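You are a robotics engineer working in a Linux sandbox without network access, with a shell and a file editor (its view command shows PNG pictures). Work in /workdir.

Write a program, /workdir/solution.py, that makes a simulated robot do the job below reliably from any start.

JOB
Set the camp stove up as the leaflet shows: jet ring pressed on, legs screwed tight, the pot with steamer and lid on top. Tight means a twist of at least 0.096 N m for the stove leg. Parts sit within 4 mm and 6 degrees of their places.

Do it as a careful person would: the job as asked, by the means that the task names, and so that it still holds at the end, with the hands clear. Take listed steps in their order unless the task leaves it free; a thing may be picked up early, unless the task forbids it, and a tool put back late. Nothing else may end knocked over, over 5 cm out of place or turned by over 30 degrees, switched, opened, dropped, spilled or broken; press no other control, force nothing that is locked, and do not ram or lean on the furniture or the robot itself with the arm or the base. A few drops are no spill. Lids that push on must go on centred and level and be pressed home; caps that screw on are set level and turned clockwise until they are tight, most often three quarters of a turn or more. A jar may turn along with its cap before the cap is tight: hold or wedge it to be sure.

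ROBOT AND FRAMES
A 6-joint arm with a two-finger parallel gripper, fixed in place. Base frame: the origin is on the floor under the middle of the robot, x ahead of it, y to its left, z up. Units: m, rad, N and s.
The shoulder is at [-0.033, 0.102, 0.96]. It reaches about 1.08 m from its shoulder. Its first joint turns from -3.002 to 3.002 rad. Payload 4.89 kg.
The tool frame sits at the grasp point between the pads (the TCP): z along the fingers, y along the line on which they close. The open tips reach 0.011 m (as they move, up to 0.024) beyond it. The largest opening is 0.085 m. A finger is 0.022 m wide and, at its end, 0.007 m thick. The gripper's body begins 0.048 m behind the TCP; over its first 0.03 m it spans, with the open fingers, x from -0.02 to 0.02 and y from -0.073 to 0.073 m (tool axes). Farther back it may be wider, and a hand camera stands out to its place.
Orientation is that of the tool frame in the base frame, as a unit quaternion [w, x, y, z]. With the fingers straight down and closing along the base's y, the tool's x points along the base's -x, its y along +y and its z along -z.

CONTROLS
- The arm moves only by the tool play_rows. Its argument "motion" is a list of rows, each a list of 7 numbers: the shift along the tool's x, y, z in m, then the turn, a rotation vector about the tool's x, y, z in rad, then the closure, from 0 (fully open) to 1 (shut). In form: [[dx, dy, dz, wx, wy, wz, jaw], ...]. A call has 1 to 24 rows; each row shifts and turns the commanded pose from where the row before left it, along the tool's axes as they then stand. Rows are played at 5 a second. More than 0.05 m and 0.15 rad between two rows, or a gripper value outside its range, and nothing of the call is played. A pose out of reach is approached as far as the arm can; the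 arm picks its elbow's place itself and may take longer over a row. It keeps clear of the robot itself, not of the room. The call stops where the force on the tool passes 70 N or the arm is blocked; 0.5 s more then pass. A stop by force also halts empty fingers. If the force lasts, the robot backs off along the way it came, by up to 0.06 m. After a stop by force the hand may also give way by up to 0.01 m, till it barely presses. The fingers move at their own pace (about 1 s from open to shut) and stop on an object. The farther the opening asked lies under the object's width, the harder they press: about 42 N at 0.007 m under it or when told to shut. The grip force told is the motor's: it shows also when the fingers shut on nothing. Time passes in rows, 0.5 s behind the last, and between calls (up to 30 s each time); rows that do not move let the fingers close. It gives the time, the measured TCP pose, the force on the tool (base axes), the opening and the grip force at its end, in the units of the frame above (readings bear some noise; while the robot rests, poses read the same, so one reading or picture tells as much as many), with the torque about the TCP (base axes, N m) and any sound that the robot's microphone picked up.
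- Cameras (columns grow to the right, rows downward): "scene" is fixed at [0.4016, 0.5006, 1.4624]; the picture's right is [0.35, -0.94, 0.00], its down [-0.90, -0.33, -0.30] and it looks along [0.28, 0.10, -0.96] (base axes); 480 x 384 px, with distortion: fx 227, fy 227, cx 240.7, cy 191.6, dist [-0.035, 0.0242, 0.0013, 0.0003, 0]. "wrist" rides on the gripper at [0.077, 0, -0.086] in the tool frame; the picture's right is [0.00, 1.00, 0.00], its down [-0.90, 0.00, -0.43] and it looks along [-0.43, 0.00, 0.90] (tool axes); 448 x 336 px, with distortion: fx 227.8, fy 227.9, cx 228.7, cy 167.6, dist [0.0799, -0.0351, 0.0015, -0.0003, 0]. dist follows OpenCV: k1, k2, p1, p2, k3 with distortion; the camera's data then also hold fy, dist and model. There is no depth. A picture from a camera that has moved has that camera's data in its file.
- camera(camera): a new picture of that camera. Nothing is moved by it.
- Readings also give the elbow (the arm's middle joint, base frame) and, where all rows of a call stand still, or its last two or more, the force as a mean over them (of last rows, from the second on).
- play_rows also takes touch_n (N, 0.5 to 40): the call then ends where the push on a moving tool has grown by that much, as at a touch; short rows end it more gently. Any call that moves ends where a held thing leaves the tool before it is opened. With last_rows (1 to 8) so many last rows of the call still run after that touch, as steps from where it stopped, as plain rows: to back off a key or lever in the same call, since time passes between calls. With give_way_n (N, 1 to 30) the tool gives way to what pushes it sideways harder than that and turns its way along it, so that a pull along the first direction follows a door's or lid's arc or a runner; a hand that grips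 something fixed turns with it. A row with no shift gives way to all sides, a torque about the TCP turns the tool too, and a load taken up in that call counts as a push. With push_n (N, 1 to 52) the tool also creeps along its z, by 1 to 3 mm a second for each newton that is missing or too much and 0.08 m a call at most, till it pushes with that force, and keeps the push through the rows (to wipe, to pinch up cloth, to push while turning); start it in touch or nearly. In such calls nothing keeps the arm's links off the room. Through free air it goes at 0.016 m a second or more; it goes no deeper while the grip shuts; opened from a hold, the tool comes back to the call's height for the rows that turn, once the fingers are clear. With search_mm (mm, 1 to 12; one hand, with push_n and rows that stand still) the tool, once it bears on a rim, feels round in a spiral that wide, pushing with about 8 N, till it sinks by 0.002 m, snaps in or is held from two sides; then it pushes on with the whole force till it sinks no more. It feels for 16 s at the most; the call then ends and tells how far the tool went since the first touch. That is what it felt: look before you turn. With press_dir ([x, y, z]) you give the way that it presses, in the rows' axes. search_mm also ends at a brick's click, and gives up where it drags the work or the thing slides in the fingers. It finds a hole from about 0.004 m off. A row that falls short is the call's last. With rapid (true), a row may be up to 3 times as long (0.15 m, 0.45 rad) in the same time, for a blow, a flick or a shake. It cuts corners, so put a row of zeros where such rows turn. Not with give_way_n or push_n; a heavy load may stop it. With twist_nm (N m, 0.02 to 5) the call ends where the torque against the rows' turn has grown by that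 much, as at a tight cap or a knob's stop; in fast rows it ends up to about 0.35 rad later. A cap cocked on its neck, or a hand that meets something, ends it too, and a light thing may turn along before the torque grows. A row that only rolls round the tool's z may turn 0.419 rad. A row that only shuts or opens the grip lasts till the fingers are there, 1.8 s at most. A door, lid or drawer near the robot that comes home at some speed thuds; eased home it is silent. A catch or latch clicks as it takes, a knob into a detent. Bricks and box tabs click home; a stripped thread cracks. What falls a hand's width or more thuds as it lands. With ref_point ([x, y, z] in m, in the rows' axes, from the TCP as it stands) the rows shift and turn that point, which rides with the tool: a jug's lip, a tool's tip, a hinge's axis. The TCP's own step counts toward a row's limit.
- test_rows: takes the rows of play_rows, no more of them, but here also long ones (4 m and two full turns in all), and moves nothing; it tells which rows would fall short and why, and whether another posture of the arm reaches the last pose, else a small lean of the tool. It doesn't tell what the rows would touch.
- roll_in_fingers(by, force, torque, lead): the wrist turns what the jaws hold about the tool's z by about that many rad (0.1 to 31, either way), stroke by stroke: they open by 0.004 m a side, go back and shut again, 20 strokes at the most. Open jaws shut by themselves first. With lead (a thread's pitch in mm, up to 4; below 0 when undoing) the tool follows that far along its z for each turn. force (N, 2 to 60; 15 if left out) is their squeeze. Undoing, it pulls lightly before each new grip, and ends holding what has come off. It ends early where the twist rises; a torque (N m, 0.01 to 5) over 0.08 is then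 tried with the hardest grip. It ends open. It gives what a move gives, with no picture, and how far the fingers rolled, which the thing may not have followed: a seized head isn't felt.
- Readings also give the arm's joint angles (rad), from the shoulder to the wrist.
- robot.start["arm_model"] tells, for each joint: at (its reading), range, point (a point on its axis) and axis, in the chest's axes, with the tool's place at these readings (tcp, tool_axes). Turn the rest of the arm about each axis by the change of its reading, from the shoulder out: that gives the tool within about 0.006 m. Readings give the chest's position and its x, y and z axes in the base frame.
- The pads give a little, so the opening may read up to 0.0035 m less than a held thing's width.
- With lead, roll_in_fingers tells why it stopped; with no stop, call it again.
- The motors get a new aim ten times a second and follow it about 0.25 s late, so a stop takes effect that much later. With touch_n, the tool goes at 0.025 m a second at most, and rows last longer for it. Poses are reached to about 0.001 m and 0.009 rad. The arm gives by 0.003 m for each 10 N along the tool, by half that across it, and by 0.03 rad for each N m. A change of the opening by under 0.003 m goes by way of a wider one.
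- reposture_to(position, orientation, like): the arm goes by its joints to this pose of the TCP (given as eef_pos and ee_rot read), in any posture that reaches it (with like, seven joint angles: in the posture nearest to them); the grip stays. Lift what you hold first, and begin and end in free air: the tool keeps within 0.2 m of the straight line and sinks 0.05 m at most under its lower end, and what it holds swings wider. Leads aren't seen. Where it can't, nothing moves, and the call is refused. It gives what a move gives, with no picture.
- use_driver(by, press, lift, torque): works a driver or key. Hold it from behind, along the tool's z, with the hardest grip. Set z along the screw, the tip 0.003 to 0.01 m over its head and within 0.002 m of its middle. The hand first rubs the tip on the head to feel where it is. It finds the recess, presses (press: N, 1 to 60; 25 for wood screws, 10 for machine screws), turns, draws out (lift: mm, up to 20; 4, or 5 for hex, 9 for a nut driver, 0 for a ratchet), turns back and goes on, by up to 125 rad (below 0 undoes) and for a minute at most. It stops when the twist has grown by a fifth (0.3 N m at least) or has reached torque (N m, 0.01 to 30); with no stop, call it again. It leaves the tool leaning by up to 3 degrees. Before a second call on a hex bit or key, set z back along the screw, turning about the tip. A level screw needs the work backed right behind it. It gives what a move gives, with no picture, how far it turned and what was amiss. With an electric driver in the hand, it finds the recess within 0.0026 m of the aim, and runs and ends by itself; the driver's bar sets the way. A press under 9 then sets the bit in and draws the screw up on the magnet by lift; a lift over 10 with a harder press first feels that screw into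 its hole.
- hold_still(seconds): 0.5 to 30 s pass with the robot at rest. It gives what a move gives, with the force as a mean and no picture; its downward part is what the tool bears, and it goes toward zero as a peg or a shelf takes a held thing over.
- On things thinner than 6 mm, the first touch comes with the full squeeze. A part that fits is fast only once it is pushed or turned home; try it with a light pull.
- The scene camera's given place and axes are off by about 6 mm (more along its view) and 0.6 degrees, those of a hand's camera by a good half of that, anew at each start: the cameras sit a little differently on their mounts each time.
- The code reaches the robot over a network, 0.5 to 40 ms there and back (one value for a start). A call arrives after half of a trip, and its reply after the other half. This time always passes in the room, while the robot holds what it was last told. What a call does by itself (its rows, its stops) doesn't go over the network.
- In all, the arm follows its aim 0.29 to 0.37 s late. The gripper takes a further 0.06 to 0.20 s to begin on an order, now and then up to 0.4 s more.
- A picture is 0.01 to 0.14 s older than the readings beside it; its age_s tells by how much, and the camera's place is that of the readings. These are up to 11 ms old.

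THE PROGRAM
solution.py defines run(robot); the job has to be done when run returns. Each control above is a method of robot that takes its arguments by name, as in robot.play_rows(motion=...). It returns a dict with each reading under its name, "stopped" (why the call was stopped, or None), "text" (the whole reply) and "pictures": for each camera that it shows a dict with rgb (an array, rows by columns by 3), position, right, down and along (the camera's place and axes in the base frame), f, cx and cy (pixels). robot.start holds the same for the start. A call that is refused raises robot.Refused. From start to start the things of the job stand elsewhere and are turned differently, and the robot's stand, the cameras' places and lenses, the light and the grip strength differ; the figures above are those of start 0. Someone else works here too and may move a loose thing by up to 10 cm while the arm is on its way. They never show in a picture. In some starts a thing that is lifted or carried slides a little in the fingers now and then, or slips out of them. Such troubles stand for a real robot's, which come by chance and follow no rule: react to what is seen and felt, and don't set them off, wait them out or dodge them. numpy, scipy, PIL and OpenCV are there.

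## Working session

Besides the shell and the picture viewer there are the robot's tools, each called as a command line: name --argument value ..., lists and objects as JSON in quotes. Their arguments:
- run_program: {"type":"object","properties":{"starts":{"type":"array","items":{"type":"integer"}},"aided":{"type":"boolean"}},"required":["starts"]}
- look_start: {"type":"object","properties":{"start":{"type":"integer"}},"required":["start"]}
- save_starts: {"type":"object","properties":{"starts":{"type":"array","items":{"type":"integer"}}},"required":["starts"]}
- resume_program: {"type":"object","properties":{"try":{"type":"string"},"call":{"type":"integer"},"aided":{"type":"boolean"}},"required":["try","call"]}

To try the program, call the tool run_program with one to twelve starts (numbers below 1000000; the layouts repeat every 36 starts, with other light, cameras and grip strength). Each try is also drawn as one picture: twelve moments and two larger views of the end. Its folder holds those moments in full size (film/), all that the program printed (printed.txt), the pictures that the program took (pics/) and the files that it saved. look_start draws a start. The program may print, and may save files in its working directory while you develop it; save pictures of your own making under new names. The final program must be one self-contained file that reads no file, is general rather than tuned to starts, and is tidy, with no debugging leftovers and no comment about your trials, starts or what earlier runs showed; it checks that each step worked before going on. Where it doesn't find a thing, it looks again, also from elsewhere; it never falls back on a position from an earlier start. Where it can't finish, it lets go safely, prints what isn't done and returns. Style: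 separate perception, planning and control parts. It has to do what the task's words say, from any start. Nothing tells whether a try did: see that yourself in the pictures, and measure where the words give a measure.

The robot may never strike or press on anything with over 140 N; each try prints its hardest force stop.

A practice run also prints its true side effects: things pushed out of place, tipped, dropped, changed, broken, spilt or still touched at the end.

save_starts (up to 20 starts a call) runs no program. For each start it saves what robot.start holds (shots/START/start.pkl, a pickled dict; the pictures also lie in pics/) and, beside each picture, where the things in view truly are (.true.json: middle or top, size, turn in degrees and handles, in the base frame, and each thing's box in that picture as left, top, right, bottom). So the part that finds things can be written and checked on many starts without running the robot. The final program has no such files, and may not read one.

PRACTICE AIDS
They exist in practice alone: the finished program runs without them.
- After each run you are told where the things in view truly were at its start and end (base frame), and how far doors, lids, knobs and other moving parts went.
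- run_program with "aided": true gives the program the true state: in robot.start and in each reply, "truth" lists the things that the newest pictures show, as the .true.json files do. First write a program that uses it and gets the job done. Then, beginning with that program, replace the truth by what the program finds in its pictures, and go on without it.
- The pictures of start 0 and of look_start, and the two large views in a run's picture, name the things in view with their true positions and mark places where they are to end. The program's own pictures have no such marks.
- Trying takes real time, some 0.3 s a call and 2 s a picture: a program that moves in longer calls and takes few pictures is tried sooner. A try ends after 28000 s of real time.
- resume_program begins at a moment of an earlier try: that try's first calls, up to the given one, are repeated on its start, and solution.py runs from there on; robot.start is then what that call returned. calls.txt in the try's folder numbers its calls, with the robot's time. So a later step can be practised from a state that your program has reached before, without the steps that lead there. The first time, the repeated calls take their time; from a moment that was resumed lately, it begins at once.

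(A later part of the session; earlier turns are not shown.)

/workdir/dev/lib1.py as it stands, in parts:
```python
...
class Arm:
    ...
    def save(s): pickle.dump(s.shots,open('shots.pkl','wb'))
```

```bash
cd /workdir; python3 - <<'E'
import pickle,json,numpy as np
np.set_printoptions(suppress=True,precision=4)
for i in range(0,40,3):
    s=pickle.load(open(f'shots/{i}/start.pkl','rb')); p=s['pictures']['scene']
    h=p['position']+p['along']*(0.76-p['position'][2])/p['along'][2]
    t=json.load(open(f'shots/{i}/pics/000_scene.true.json'))['things']
    c=np.array([a['centre'] for a in t if 'pack' not in a['name'] and 'box' not in a['name']]); az=np.degrees(np.arctan2(c[:,1],c[:,0]-.06))
    m=s['arm_model']; P=np.array(m['point']); A=np.array(m['axis'])
    lat=A[1]; 
    print(i,h[:2],np.degrees(np.arctan2(h[1],h[0]-.06)).round(),az.min().round(),az.max().round(), 'upper',np.linalg.norm(np.cross(P[3]-P[1],lat)).round(4),'fore',np.linalg.norm(np.cross(P[4]-P[3],lat)).round(4),'lat',((P[6]-P[0])@lat).round(4),'d5',np.linalg.norm(P[6]-P[5])**2-.01,(np.array(m['tcp'])-P[6])[2],(P[5]-np.array(m['tcp']))[2])
E
python3 - <<'E'
import pickle,cv2,numpy as np
from PIL import Image
ims=[]
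for i,(x,y,r) in [(11,(385,110,95)),(6,(335,80,60)),(8,(345,70,60)),(7,(365,150,70)),(2,(290,85,70)),(5,(250,100,50))]:
    im=pickle.load(open(f'/workdir/shots/{i}/start.pkl','rb'))['pictures']['scene']['rgb']
    im=cv2.copyMakeBorder(im,r,r,r,r,0)[y:y+2*r,x:x+2*r]
    ims.append(cv2.resize((255*(im/255.)**.55).astype(np.uint8),(450,450),interpolation=cv2.INTER_CUBIC))
Image.fromarray(np.vstack([np.hstack(ims[:3]),np.hstack(ims[3:])])).save('/workdir/v/a.png')
E
```

```text
0 [0.6051 0.5765] 47.0 26.0 69.0 upper 0.425 fore 0.392 lat 0.134 d5 0.009991840000000007 -0.142 0.24200000000000002
3 [-0.2443  1.3701] 103.0 22.0 70.0 upper 0.425 fore 0.392 lat 0.134 d5 0.009989499999999993 -0.1421 0.242
6 [0.5308 0.4268] 42.0 26.0 76.0 upper 0.425 fore 0.392 lat 0.134 d5 0.010015780000000004 -0.1421 0.2421
9 [0.9841 0.4543] 26.0 20.0 74.0 upper 0.425 fore 0.3921 lat 0.134 d5 0.009994930000000004 -0.1421 0.242
12 [0.2681 0.511 ] 68.0 24.0 73.0 upper 0.425 fore 0.3921 lat 0.134 d5 0.010003409999999999 -0.14200000000000002 0.242
15 [0.4235 0.3446] 43.0 22.0 64.0 upper 0.425 fore 0.392 lat 0.134 d5 0.010013329999999999 -0.142 0.242
18 [0.4107 0.5445] 57.0 25.0 77.0 upper 0.425 fore 0.392 lat 0.1341 d5 0.010012500000000006 -0.142 0.242
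21 [0.5084 0.3758] 40.0 16.0 61.0 upper 0.425 fore 0.3921 lat 0.1341 d5 0.009992660000000006 -0.1421 0.24209999999999998
24 [0.5918 3.6065] 82.0 31.0 78.0 upper 0.425 fore 0.392 lat 0.134 d5 0.010004200000000006 -0.142 0.242
27 [0.5778 0.4439] 41.0 15.0 66.0 upper 0.425 fore 0.3919 lat 0.134 d5 0.009994849999999987 -0.1421 0.24209999999999998
30 [0.5972 0.3936] 36.0 8.0 67.0 upper 0.425 fore 0.392 lat 0.134 d5 0.009993010000000005 -0.142 0.24200000000000002
33 [0.5448 0.0052] 1.0 20.0 66.0 upper 0.425 fore 0.392 lat 0.1341 d5 0.010000899999999995 -0.14209999999999998 0.24209999999999998
36 [0.6214 0.385 ] 34.0 26.0 69.0 upper 0.425 fore 0.392 lat 0.134 d5 0.009993770000000004 -0.14200000000000002 0.242
39 [0.6592 0.2725] 24.0 22.0 70.0 upper 0.425 fore 0.392 lat 0.134 d5 0.010002639999999991 -0.14200000000000002 0.242
```

View /workdir/v/a.png

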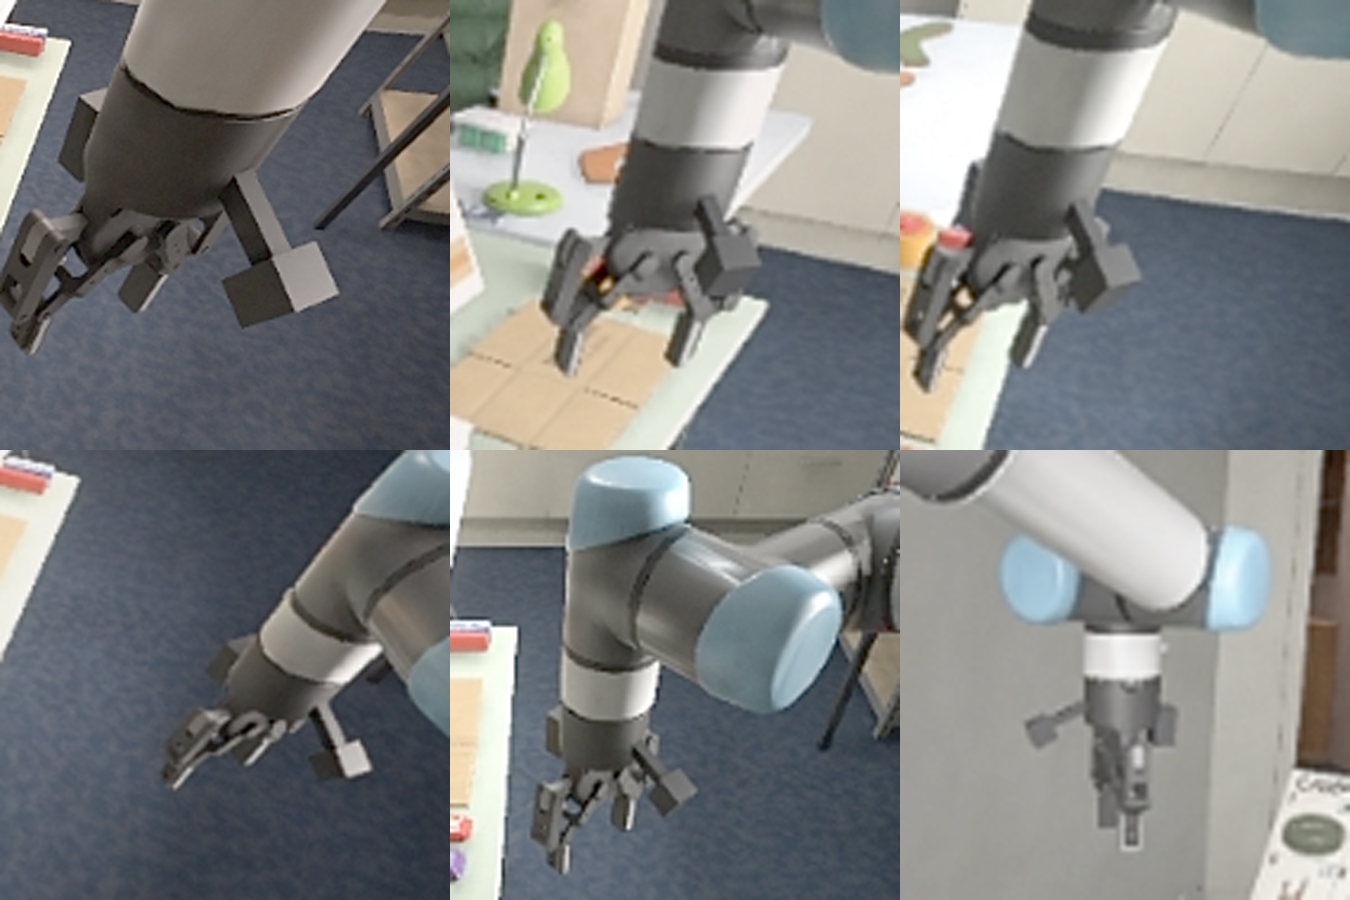

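```bash
cd /workdir; ls; ls dev runs; cat dev/cam.py; cat dev/lib1.py; cat dev/meas.py; cat dev/show.py
```

```text
dev
pics
runs
shots
solution.py
start0
v
dev:
cam.py
corr9.npy
lib0.py
lib1.py
meas.py
mont.py
orth.py
show.py
tab.py

runs:
002_start1
004_start9
005_start9
006_start9
007_start9
008_start9
009_start9
010_start9
011_start9
012_start9
013_start9
import numpy as np, cv2, pickle
from scipy.spatial.transform import Rotation as Rot
class Cam:
    def __init__(s,pic,corr=None):
        s.rgb=pic['rgb']; s.c=np.array(pic['position'],float)
        M=np.array([pic['right'],pic['down'],pic['along']],float).T
        u,_,vt=np.linalg.svd(M); s.R=u@vt
        if corr is not None:
            s.c=s.c+s.R@corr[:3]; s.R=s.R@Rot.from_rotvec(corr[3:]).as_matrix()
        s.fx,s.fy,s.cx,s.cy=pic['f'],pic.get('fy',pic['f']),pic['cx'],pic['cy']; s.d=np.array(pic['dist'],float)
        s.K=np.array([[s.fx,0,s.cx],[0,s.fy,s.cy],[0,0,1]])
    def proj(s,P):
        q=(np.asarray(P)-s.c)@s.R; x=q[...,0]/q[...,2]; y=q[...,1]/q[...,2]
        k1,k2,p1,p2,k3=s.d; r2=x*x+y*y; g=1+r2*(k1+r2*(k2+r2*k3))
        return np.stack([s.fx*(x*g+2*p1*x*y+p2*(r2+2*x*x))+s.cx, s.fy*(y*g+p1*(r2+2*y*y)+2*p2*x*y)+s.cy],-1)
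    def ortho(s,c,z,half,res):
        n=int(round(2*half/res)); g=(np.arange(n)-n/2+.5)*res
        X,Y=np.meshgrid(g,-g); P=np.stack([c[0]+X,c[1]+Y,X*0+z],-1)
        uv=s.proj(P).astype(np.float32)
        return cv2.remap(s.rgb,uv[...,0],uv[...,1],cv2.INTER_CUBIC)
    def ray(s,uv):
        n=cv2.undistortPointsIter(np.array(uv,float).reshape(-1,1,2),s.K,s.d,None,None,(3,30,1e-9)).reshape(-1,2)
        return np.c_[n,np.ones(len(n))]@s.R.T
    def hit(s,uv,z):
        d=s.ray(uv); return s.c+d*((z-s.c[2])/d[:,2])[:,None]
import numpy as np, pickle, time
from scipy.spatial.transform import Rotation as Rot
np.set_printoptions(suppress=True,precision=2,linewidth=200)
def q2R(q): return Rot.from_quat([q[1],q[2],q[3],q[0]]).as_matrix()
DOWN=np.array([[-1,0,0],[0,1,0],[0,0,-1.]])
def Rz(a): return Rot.from_rotvec([0,0,a]).as_matrix()
def Ry(a): return Rot.from_rotvec([0,a,0]).as_matrix()
def tool(yaw,pitch=0): return Rz(yaw)@Ry(-pitch)@DOWN
def tip(w): return .0105+np.sqrt(.05715**2-(w/2-.0049)**2)-.04304
class Arm:
    def __init__(s,robot):
        s.r=robot; s.T={}; s.take(robot.start); s.jaw=0; s.shots=[]; s.pc=s.p.copy(); s.Rc=s.R.copy()
    def take(s,o):
        s.o=o; s.p=np.array(o['eef_pos']); s.R=q2R(o['ee_rot']); s.tr(o); return o
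    def tr(s,o):
        L=[t for t in o.get('truth',[]) if t['name']=='stove leg']
        for t in o.get('truth',[]): s.T[t['name']]=t
        if L: s.legs=L
    def rows(s,p,R,step=.045,ang=.14):
        p0=s.pc; R0=s.Rc
        rv=Rot.from_matrix(R0.T@R).as_rotvec(); d=np.array(p)-p0
        n=max(1,int(np.ceil(max(np.linalg.norm(d)/step,np.linalg.norm(rv)/ang))))
        out=[];Rc=R0
        for i in range(n):
            out.append([*(Rc.T@d/n),*(rv/n),s.jaw]); Rc=Rc@Rot.from_rotvec(rv/n).as_matrix()
        return [[float(v) for v in r] for r in out]
    def sync(s): s.pc,s.Rc=s.p.copy(),s.R.copy()
    def go(s,p,R=None,step=.045,**k):
        R=s.Rc if R is None else R
        rows=s.rows(p,R,step); s.pc=np.array(p,float); s.Rc=R
        while rows:
            o=s.take(s.r.play_rows(motion=rows[:24],**k)); rows=rows[24:]
            if o['stopped']: print('  STOP',o['stopped']); s.sync(); break
        return o
    def fine(s,p,R=None,tol=.0005):
        R=s.Rc if R is None else R; p=np.array(p); s.go(p,R)
        for i in range(5):
            e=p-s.p
            print('   fine',e*1000,Rot.from_matrix(s.R@R.T).as_rotvec()*1000)
            if np.linalg.norm(e[:2])<tol: break
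            s.go(s.pc+e*.8)
    def grip(s,w):
        s.jaw=float(np.clip(1-w/.0853,0,1)); return s.take(s.r.play_rows(motion=[[0,0,0,0,0,0,s.jaw]]))
    def snap(s,name):
        o=s.r.camera(camera='wrist'); pic=o['pictures']['wrist']; s.tr(o)
        s.shots.append((name,pic,{**{k:v for k,v in s.o.items() if k!='pictures'},'truth':o.get('truth')})); return pic
    def rep(s,tag,*names):
        o=s.o; extra={k:v for k,v in o.items() if k not in ('stopped','text','clock','eef_pos','ee_rot','wrist_force','wrist_torque','width','gripper_force','joint angles','elbow',"joints allow a turn about the tool's z of",'chest position','chest axes','truth','pictures')}
        print(tag,o['clock'],s.p*1000,'F',o['wrist_force'],o['wrist_torque'],'w',o['width'],o['gripper_force'],extra)
        for n in names:
            for t in (s.legs if n=='stove leg' else [s.T[n]]): print('      ',n,t['centre'],t['yaw'],t['tilt'],t['foot_top_z'])
    def save(s): pickle.dump(s.shots,open('shots.pkl','wb'))
import sys; sys.path.insert(0,'dev')
from cam import *
from scipy.optimize import least_squares
from scipy.ndimage import map_coordinates, gaussian_filter
from PIL import Image
sh=pickle.load(open('runs/005_start9/shots.pkl','rb'))
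T={t['name']:t for t in sh[-1][2]['truth']}
for n,p,o in sh:
    for t in o['truth']: T[t['name']]=t
def edges(cam,c,r,z,win=4,n=72):
    a=np.arange(n)*2*np.pi/n; P=np.c_[c[0]+r*np.cos(a),c[1]+r*np.sin(a),np.full(n,z)]
    P2=np.c_[c[0]+r*np.cos(a+.01),c[1]+r*np.sin(a+.01),np.full(n,z)]
    uv=cam.proj(P); t=cam.proj(P2)-uv; t/=np.linalg.norm(t,axis=1)[:,None]; nn=np.c_[t[:,1],-t[:,0]]
    s=np.arange(-win-1,win+1.01,.25); q=uv[:,None]+nn[:,None]*s[None,:,None]
    im=cam.rgb.astype(float)
    pr=np.stack([map_coordinates(gaussian_filter(im[...,k],.6),[q[...,1],q[...,0]],order=1) for k in range(3)],-1)
    g=np.linalg.norm(pr[:,8:]-pr[:,:-8],axis=-1); ss=s[4:-4]
    k=g.argmax(1); ok=(g.max(1)>15)&(k>0)&(k<len(ss)-1)&(uv[:,0]>8)&(uv[:,0]<440)&(uv[:,1]>8)&(uv[:,1]<328)
    return a[ok],(uv+nn*ss[k][:,None])[ok],nn[ok]
C={'wick tube':[(.0165,.78),(.009,.78)],'jet ring':[(.0285,.76),(.011,.757)],'stove foot':[(.062,.757),(.033,.757),(.03,.757)],'pot lid':[(.0405,.749),(.009,.767)],'enamel pot':[(.0395,.806)],'steamer basket':[(.0395,.78)],'wind shield':[(.06,.798),(.057,.798)],'trivet':[(.020,.75),(.011,.75)]}
names=list(C); x0=[.003,-.004,.002,0,0,0]
for n in names:
    x0+=T[n]['centre'][:2] if n!='trivet' else [.254,.630]
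    for r,z in C[n]: x0+=[r,z]
x=np.array(x0,float)
def unpack(x):
    i=6;o={}
    for n in names:
        k=len(C[n]); o[n]=(x[i:i+2],x[i+2:i+2+2*k].reshape(-1,2)); i+=2+2*k
    return o
for it,win in enumerate([4,3,2,2,1.5,1.5]):
    U=unpack(x); E=[]
    for nm,p,o in sh:
        n=nm[:-1]
        if n not in C: continue
        cam=Cam(p,x[:6])
        for j,(r,z) in enumerate(U[n][1]): E.append((n,j,p,*edges(cam,U[n][0],r,z,win)))
    def f(x):
        U=unpack(x); out=[]
        for n,j,p,a,uv,nn in E:
            c=U[n][0]; r,z=U[n][1][j]
            out.append(((Cam(p,x[:6]).proj(np.c_[c[0]+r*np.cos(a),c[1]+r*np.sin(a),np.full(len(a),z)])-uv)*nn).sum(1))
        for n in names:
            out.append((U[n][0]-T[n]['centre'][:2])/.0003*3*(n not in('trivet',)))
            if n not in('stove foot','pot lid'): out.append((U[n][1][:,1]-T[n]['foot_top_z'][1])/.0003*3)
        return np.concatenate(out)
    r=least_squares(f,x,loss='soft_l1',f_scale=.5,x_scale=.001); x=r.x
    print(np.round(x[:6]*1000,1),np.median(abs(r.fun)))
for n,(c,rz) in unpack(x).items(): print(n,np.round((c-T[n]['centre'][:2])*1000,1),np.round(rz*1000,1).tolist())
np.save('dev/corr9.npy',x[:6])
import pickle,sys,numpy as np,cv2
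from PIL import Image
sh=pickle.load(open(sys.argv[1]+'/shots.pkl','rb'))
out=sys.argv[2]; sc=float(sys.argv[3]); nc=int(sys.argv[4])
sel=sys.argv[5:] 
ims=[]
for i,(n,p,o) in enumerate(sh):
    if sel and str(i) not in sel and not any(n.startswith(s) for s in sel): continue
    im=cv2.resize(p['rgb'],None,fx=sc,fy=sc,interpolation=cv2.INTER_CUBIC)
    cv2.putText(im,f'{i} {n}',(5,20),0,0.6,(255,255,0),2); ims.append(im)
while len(ims)%nc: ims.append(ims[0]*0)
Image.fromarray(np.vstack([np.hstack(ims[r:r+nc]) for r in range(0,len(ims),nc)])).save(out)
```

```bash
cd /workdir; cat solution.py; python3 - <<'E'
import pickle,json
s=pickle.load(open('shots/0/start.pkl','rb'))
for k,v in s.items():
    if k=='pictures':
        for c,p in v.items(): print(c,{a:(b if a!='rgb' else b.shape) for a,b in p.items()})
    else: print(k,':',str(v)[:2500])
E
```

```text
import numpy as np, pickle, time
from scipy.spatial.transform import Rotation as Rot
np.set_printoptions(suppress=True,precision=2,linewidth=200)
def q2R(q): return Rot.from_quat([q[1],q[2],q[3],q[0]]).as_matrix()
DOWN=np.array([[-1,0,0],[0,1,0],[0,0,-1.]])
def Rz(a): return Rot.from_rotvec([0,0,a]).as_matrix()
def Ry(a): return Rot.from_rotvec([0,a,0]).as_matrix()
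def tool(yaw,pitch=0): return Rz(yaw)@Ry(-pitch)@DOWN
def tip(w): return .0105+np.sqrt(.05715**2-(w/2-.0049)**2)-.04304
class Arm:
    def __init__(s,robot):
        s.r=robot; s.T={}; s.take(robot.start); s.jaw=0; s.shots=[]; s.pc=s.p.copy(); s.Rc=s.R.copy()
    def take(s,o):
        s.o=o; s.p=np.array(o['eef_pos']); s.R=q2R(o['ee_rot']); s.tr(o); return o
    def tr(s,o):
        L=[t for t in o.get('truth',[]) if t['name']=='stove leg']
        for t in o.get('truth',[]): s.T[t['name']]=t
        if L: s.legs=L
    def rows(s,p,R,step=.045,ang=.14):
        p0=s.pc; R0=s.Rc
        rv=Rot.from_matrix(R0.T@R).as_rotvec(); d=np.array(p)-p0
        n=max(1,int(np.ceil(max(np.linalg.norm(d)/step,np.linalg.norm(rv)/ang))))
        out=[];Rc=R0
        for i in range(n):
            out.append([*(Rc.T@d/n),*(rv/n),s.jaw]); Rc=Rc@Rot.from_rotvec(rv/n).as_matrix()
        return [[float(v) for v in r] for r in out]
    def sync(s): s.pc,s.Rc=s.p.copy(),s.R.copy()
    def go(s,p,R=None,step=.045,**k):
        R=s.Rc if R is None else R
        rows=s.rows(p,R,step); s.pc=np.array(p,float); s.Rc=R
        while rows:
            o=s.take(s.r.play_rows(motion=rows[:24],**k)); rows=rows[24:]
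            if o['stopped']: print('  STOP',o['stopped']); s.sync(); break
        return o
    def fine(s,p,R=None,tol=.0005):
        R=s.Rc if R is None else R; p=np.array(p); s.go(p,R)
        for i in range(5):
            e=p-s.p
            print('   fine',e*1000,Rot.from_matrix(s.R@R.T).as_rotvec()*1000)
            if np.linalg.norm(e[:2])<tol: break
            s.go(s.pc+e*.8)
    def grip(s,w):
        s.jaw=float(np.clip(1-w/.0853,0,1)); return s.take(s.r.play_rows(motion=[[0,0,0,0,0,0,s.jaw]]))
    def snap(s,name):
        o=s.r.camera(camera='wrist'); pic=o['pictures']['wrist']; s.tr(o)
        s.shots.append((name,pic,{**{k:v for k,v in s.o.items() if k!='pictures'},'truth':o.get('truth')})); return pic
    def rep(s,tag,*names):
        o=s.o; extra={k:v for k,v in o.items() if k not in ('stopped','text','clock','eef_pos','ee_rot','wrist_force','wrist_torque','width','gripper_force','joint angles','elbow',"joints allow a turn about the tool's z of",'chest position','chest axes','truth','pictures')}
        print(tag,o['clock'],s.p*1000,'F',o['wrist_force'],o['wrist_torque'],'w',o['width'],o['gripper_force'],extra)
        for n in names:
            for t in (s.legs if n=='stove leg' else [s.T[n]]): print('      ',n,t['centre'],t['yaw'],t['tilt'],t['foot_top_z'])
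    def save(s): pickle.dump(s.shots,open('shots.pkl','wb'))
Z=.74
def run(robot):
    a=Arm(robot)
    try: job(a,robot)
    finally: a.save()
H=.95
def u(t): return np.array([np.cos(t),np.sin(t)])
def at(a,p):
    a.go(np.array(p)+[0,0,.004]); a.go(p)
def pick(a,n,cf,tipz,w,wopen,yaw,up=.05):
    z=Z+tipz+tip(w)
    a.go([*a.pc[:2],H]); a.grip(wopen)
    for i in range(3):
        c,yw=cf()
        a.go([*c[:2],H],tool(yw)); a.snap('look '+n)
        if np.linalg.norm(cf()[0]-c)>.002: continue
        at(a,[*c[:2],z+up]); a.snap('pre '+n)
        if np.linalg.norm(cf()[0]-c)<.002: break
        a.go([*a.pc[:2],H])
    a.go(a.pc-[0,0,up],touch_n=8); a.rep('down')
    a.grip(0); a.rep('grip',n)
    a.go(a.pc+[0,0,.03],step=.015); a.go([*a.pc[:2],H]); a.take(a.r.hold_still(seconds=.6)); a.snap('held '+n); a.rep('held',n)
    return z
def place(a,n,xy,z,depth,wopen,R=None,lift=.06):
    a.go([*a.pc[:2],max(H,z+depth+.03)]); a.go([*xy,a.pc[2]],R); at(a,[*xy,z+depth+.004]); a.snap('over '+n); a.rep('over',n)
    a.go(a.pc-[0,0,depth+.012],touch_n=3,step=.004); a.snap('set '+n); a.rep('touch',n,'stove foot')
    if a.p[2]>z+.002:
        a.take(a.r.play_rows(motion=[[0,0,0,0,0,0,1]]*3,push_n=8,search_mm=3)); a.sync(); a.snap('search '+n); a.rep('search',n,'stove foot')
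    if wopen:
        a.grip(wopen); a.go(a.pc+[0,0,lift]); a.snap('done '+n); a.rep('done',n,'stove foot')
def job(a,robot):
    yaw=np.radians(46); T=a.T
    C=lambda n: np.array(T[n]['centre'][:2])
    n='brass burner'
    z=pick(a,n,lambda:(C(n),yaw),.014,.056,.075,yaw); place(a,n,C('stove foot'),z+.012,.014,.07)
    n='wick tube'
    z=pick(a,n,lambda:(C(n),yaw),.031,.033,.055,yaw); place(a,n,C('brass burner'),z+.012+.006,.032,.05)
    n='jet ring'
    z=pick(a,n,lambda:(C(n),yaw),.004,.057,.075,yaw); place(a,n,C('brass burner'),z+.04,.022,.07)
    n='stove leg'
    for k in range(3):
        def leg(): return np.array([l for l in a.legs if l['centre'][2]<.792][0]['centre'][:2]),yaw
        a.go([*a.pc[:2],H]); a.go([.5,.6,H]); a.snap('l')
        z=pick(a,n,leg,.005+.056,.016,.036,yaw)
        fy=np.radians(T['stove foot']['yaw']+90+120*k)
        place(a,n,C('stove foot')+.046*u(fy),z+.011,.008,0)
        a.take(robot.roll_in_fingers(by=31,lead=1.0,torque=.1)); a.sync(); a.snap('roll'); a.rep('roll','stove leg','stove foot')
        a.grip(0)
        for i in range(8):
            a.take(robot.play_rows(motion=[[0,0,0,0,0,.03,1]]*2)); print('   ',a.o['wrist_torque'],end='')
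        a.sync(); a.grip(.03); a.go(a.pc+[0,0,.06]); a.snap('done leg'); a.rep('tight','stove leg','stove foot')
    n='wind shield'
    fy=np.radians(T['stove foot']['yaw']+90+60)
    z=pick(a,n,lambda:(C(n)+.0585*u(yaw+np.pi/2),yaw),.058-.022,.003,.03,yaw)
    fy=(fy-yaw-np.pi/2+np.pi/3)%(2*np.pi/3)-np.pi/3+yaw+np.pi/2
    place(a,n,C('stove foot')+.0585*u(fy),z+.012,.09,.016,tool(fy-np.pi/2))
    n='trivet'
    def tv():
        t=np.radians(T[n]['yaw']+90); c=C(n)-.0115*u(t); t=(t-yaw+np.pi/3)%(2*np.pi/3)-np.pi/3+yaw
        return c+.0065*u(t),t
    z=pick(a,n,tv,.002,.04,.056,yaw)
    fy=np.radians(T['stove foot']['yaw']+90); fy=(fy-yaw+np.pi/3)%(2*np.pi/3)-np.pi/3+yaw
    place(a,n,C('stove foot')+.0065*u(fy),z+.086,.016,.052,tool(fy))
    n='enamel pot'
    z=pick(a,n,lambda:(C(n),yaw),.066-.022,.079,.0853,yaw); place(a,n,C('stove foot'),z+.096,.008,.0853,tool(yaw))
    n='steamer basket'
    z=pick(a,n,lambda:(C(n),yaw),.04-.011,.079,.0853,yaw); place(a,n,C('enamel pot'),z+.096+.066-.028,.03,.0853,tool(yaw))
    n='pot lid'
    z=pick(a,n,lambda:(C(n),yaw),.012,.018,.04,yaw); place(a,n,C('steamer basket'),z+.096+.066+.012-.005,.012,.04,tool(yaw))
stopped : None
text : clock: 0.0
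eef_pos: [0.357, 0.4512, 1.0091]
ee_rot: [0.0, -0.001, 1.0, 0.0]
wrist_force: [0.7, -1.1, 0.8]
wrist_torque: [-0.03, 0.05, -0.01]
width: 0.0848
gripper_force: 0.1
joint angles: [0.738, 0.127, 0.0, 1.784, 1.909, 1.571, 0.737]
elbow: [0.094, 0.0404, 1.3836]
chest position: [0.0001, 0.0001, 0.9599]
chest axes: [[1.0, 0.0004, 0.0], [-0.0004, 1.0, 0.0], [0.0, 0.0, 1.0]]
clock : 0.0
eef_pos : [0.357, 0.4512, 1.0091]
ee_rot : [0.0, -0.001, 1.0, 0.0]
wrist_force : [0.7, -1.1, 0.8]
wrist_torque : [-0.03, 0.05, -0.01]
width : 0.0848
gripper_force : 0.1
joint angles : [0.738, 0.127, 0.0, 1.784, 1.909, 1.571, 0.737]
elbow : [0.094, 0.0404, 1.3836]
chest position : [0.0001, 0.0001, 0.9599]
chest axes : [[1.0, 0.0004, 0.0], [-0.0004, 1.0, 0.0], [0.0, 0.0, 1.0]]
scene {'position': array([0.4016, 0.5006, 1.4624]), 'right': array([ 0.3494, -0.937 ,  0.    ]), 'down': array([-0.8951, -0.3338, -0.2955]), 'along': array([ 0.2768,  0.1032, -0.9554]), 'f': 227.0, 'cx': 240.7, 'cy': 191.6, 'fy': 227.0, 'dist': array([-0.035 ,  0.0242,  0.0013,  0.0003,  0.    ]), 'model': 'radial', 'age_s': 0.081, 'rgb': (384, 480, 3)}
wrist {'position': array([0.2807, 0.4513, 1.0949]), 'right': array([-2.3e-03,  1.0e+00, -6.0e-04]), 'down': array([0.9029, 0.0024, 0.43  ]), 'along': array([ 4.300e-01,  4.000e-04, -9.029e-01]), 'f': 227.8, 'cx': 228.7, 'cy': 167.6, 'fy': 227.9, 'dist': array([ 0.0799, -0.0351,  0.0015, -0.0003,  0.    ]), 'model': 'radial', 'age_s': 0.024, 'rgb': (336, 448, 3)}
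arm_model : {'at': [0.7374, 0.12706, 0.0, 1.78285, 1.90991, 1.5708, 0.73566], 'range': [[-2.96706, 2.96706], [-1.65806, 1.95477], [0.0, 0.0], [0.03491, 2.86234], [-1.15192, 4.76475], [-2.96706, 2.96706], [-3.05433, 3.05433]], 'point': [[0.06, 0.0, 0.0], [-0.0328, 0.1021, 0.0], [-0.0328, 0.1021, 0.0], [0.0952, 0.0414, 0.4216], [0.3688, 0.29, 0.2911], [0.2834, 0.384, 0.2911], [0.3574, 0.4512, 0.1911]], 'axis': [[0.0, 0.0, 1.0], [-0.6724, 0.7402, 0.0], [0.0, 0.0, 0.0], [-0.6724, 0.7402, 0.0], [0.6724, -0.7402, 0.0], [-0.7402, -0.6724, 0.0], [0.0, 0.0, -1.0]], 'slides': [False, False, False, False, False, False, False], 'tcp': [0.3574, 0.4512, 0.0491], 'tool_axes': [[-1.0, -0.0017, 0.0], [-0.0017, 1.0, 0.0], [0.0, 0.0, -1.0]]}
```

```bash
cd /workdir; cat start0/pics/000_scene.json | head -60; ls shots/0 shots/0/pics; python3 -c "
import json
for t in json.load(open('shots/0/pics/'+[f for f in __import__('os').listdir('shots/0/pics') if 'scene.true' in f][0])): print(t)
" 2>&1 | cut -c1-400; cat dev/tab.py; cat dev/mont.py
```

```text
{"position": [0.4016, 0.5006, 1.4624], "right": [0.3494, -0.937, 0.0], "down": [-0.8951, -0.3338, -0.2955], "along": [0.2768, 0.1032, -0.9554], "f": 227.0, "cx": 240.7, "cy": 191.6, "fy": 227.0, "dist": [-0.035, 0.0242, 0.0013, 0.0003, 0], "model": "radial", "age_s": 0.081}shots/0:
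pics
start.pkl

shots/0/pics:
000_scene.json
000_scene.png
000_scene.true.json
000_wrist.json
000_wrist.png
000_wrist.true.json
time_s
things
import json,numpy as np,cv2
from collections import defaultdict
D=defaultdict(list)
for i in range(40):
    t=json.load(open(f'shots/{i}/pics/000_scene.true.json'))['things']
    w=json.load(open(f'shots/{i}/pics/000_wrist.true.json'))['things']
    seen=[]
    for a in t+w:
        k=(a['name'],tuple(a['centre']))
        if k in seen: continue
        seen.append(k); D[a['name']].append((i,a))
for n,l in D.items():
    c=np.array([a['centre'] for i,a in l]); s=np.array([a['size'] for i,a in l]); 
    print(n,len(l),'centre',c.min(0),c.max(0),'size',s.min(0),s.max(0), set(tuple(a['foot_top_z']) for i,a in l), set(k for i,a in l for k in a))
    print('   r',np.hypot(c[:,0],c[:,1]).min().round(3),np.hypot(c[:,0],c[:,1]).max().round(3))
for i in range(40):
    print(i,[(n[:8],a['centre'][:2],a['yaw']) for n in ['stove foot','stove leg'] for j,a in D[n] if j==i])
im=np.full((1200,1200,3),255,np.uint8)
cols=[(0,128,0),(0,180,220),(150,150,150),(255,0,0),(0,0,0),(0,0,255),(255,0,255),(100,100,255),(0,100,200),(255,200,0)]+[(200,200,200)]*10
for k,(n,l) in enumerate(D.items()):
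    cv2.putText(im,n,(10,20+20*k),0,.6,cols[k],2)
    for i,a in l:
        x,y=a['centre'][:2]
        cv2.circle(im,(int(1050-y*1000),int(1150-x*1000)),4,cols[k],-1)
cv2.circle(im,(1050,1150),10,(0,0,0),2)
cv2.imwrite('v/lay.png',im)
for n,l in D.items():
    print(n,sorted([(round(float(np.hypot(a['centre'][0]-.06,a['centre'][1])),3),i) for i,a in l if i<36])[::-1][:10])
print(D['leaflet'],D['leg holder'][:3])
import pickle,numpy as np,cv2,json
from PIL import Image
for cam in ['scene','wrist']:
  for b in range(3):
    ims=[]
    for i in range(b*12,b*12+12):
        s=pickle.load(open(f'shots/{i}/start.pkl','rb'))
        im=s['pictures'][cam]['rgb'].copy()
        im=cv2.resize(im,(480,384)) if cam=='scene' else cv2.resize(im,(448,336))
        cv2.putText(im,str(i),(5,20),0,0.7,(255,255,0),2)
        ims.append(im)
    Image.fromarray(np.vstack([np.hstack(ims[r*4:r*4+4]) for r in range(3)])).save(f'v/m_{cam}{b}.png')
for i in range(40):
    s=pickle.load(open(f'shots/{i}/start.pkl','rb'))
    p=s['pictures']
    print(i,s['eef_pos'],s['ee_rot'],s['chest position'],p['scene']['position'],p['scene']['rgb'].shape,p['scene']['f'],p['wrist']['rgb'].shape,p['wrist']['f'],p['wrist']['model'],np.round(p['wrist']['position']-s['eef_pos'],3),p['wrist']['along'])
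```

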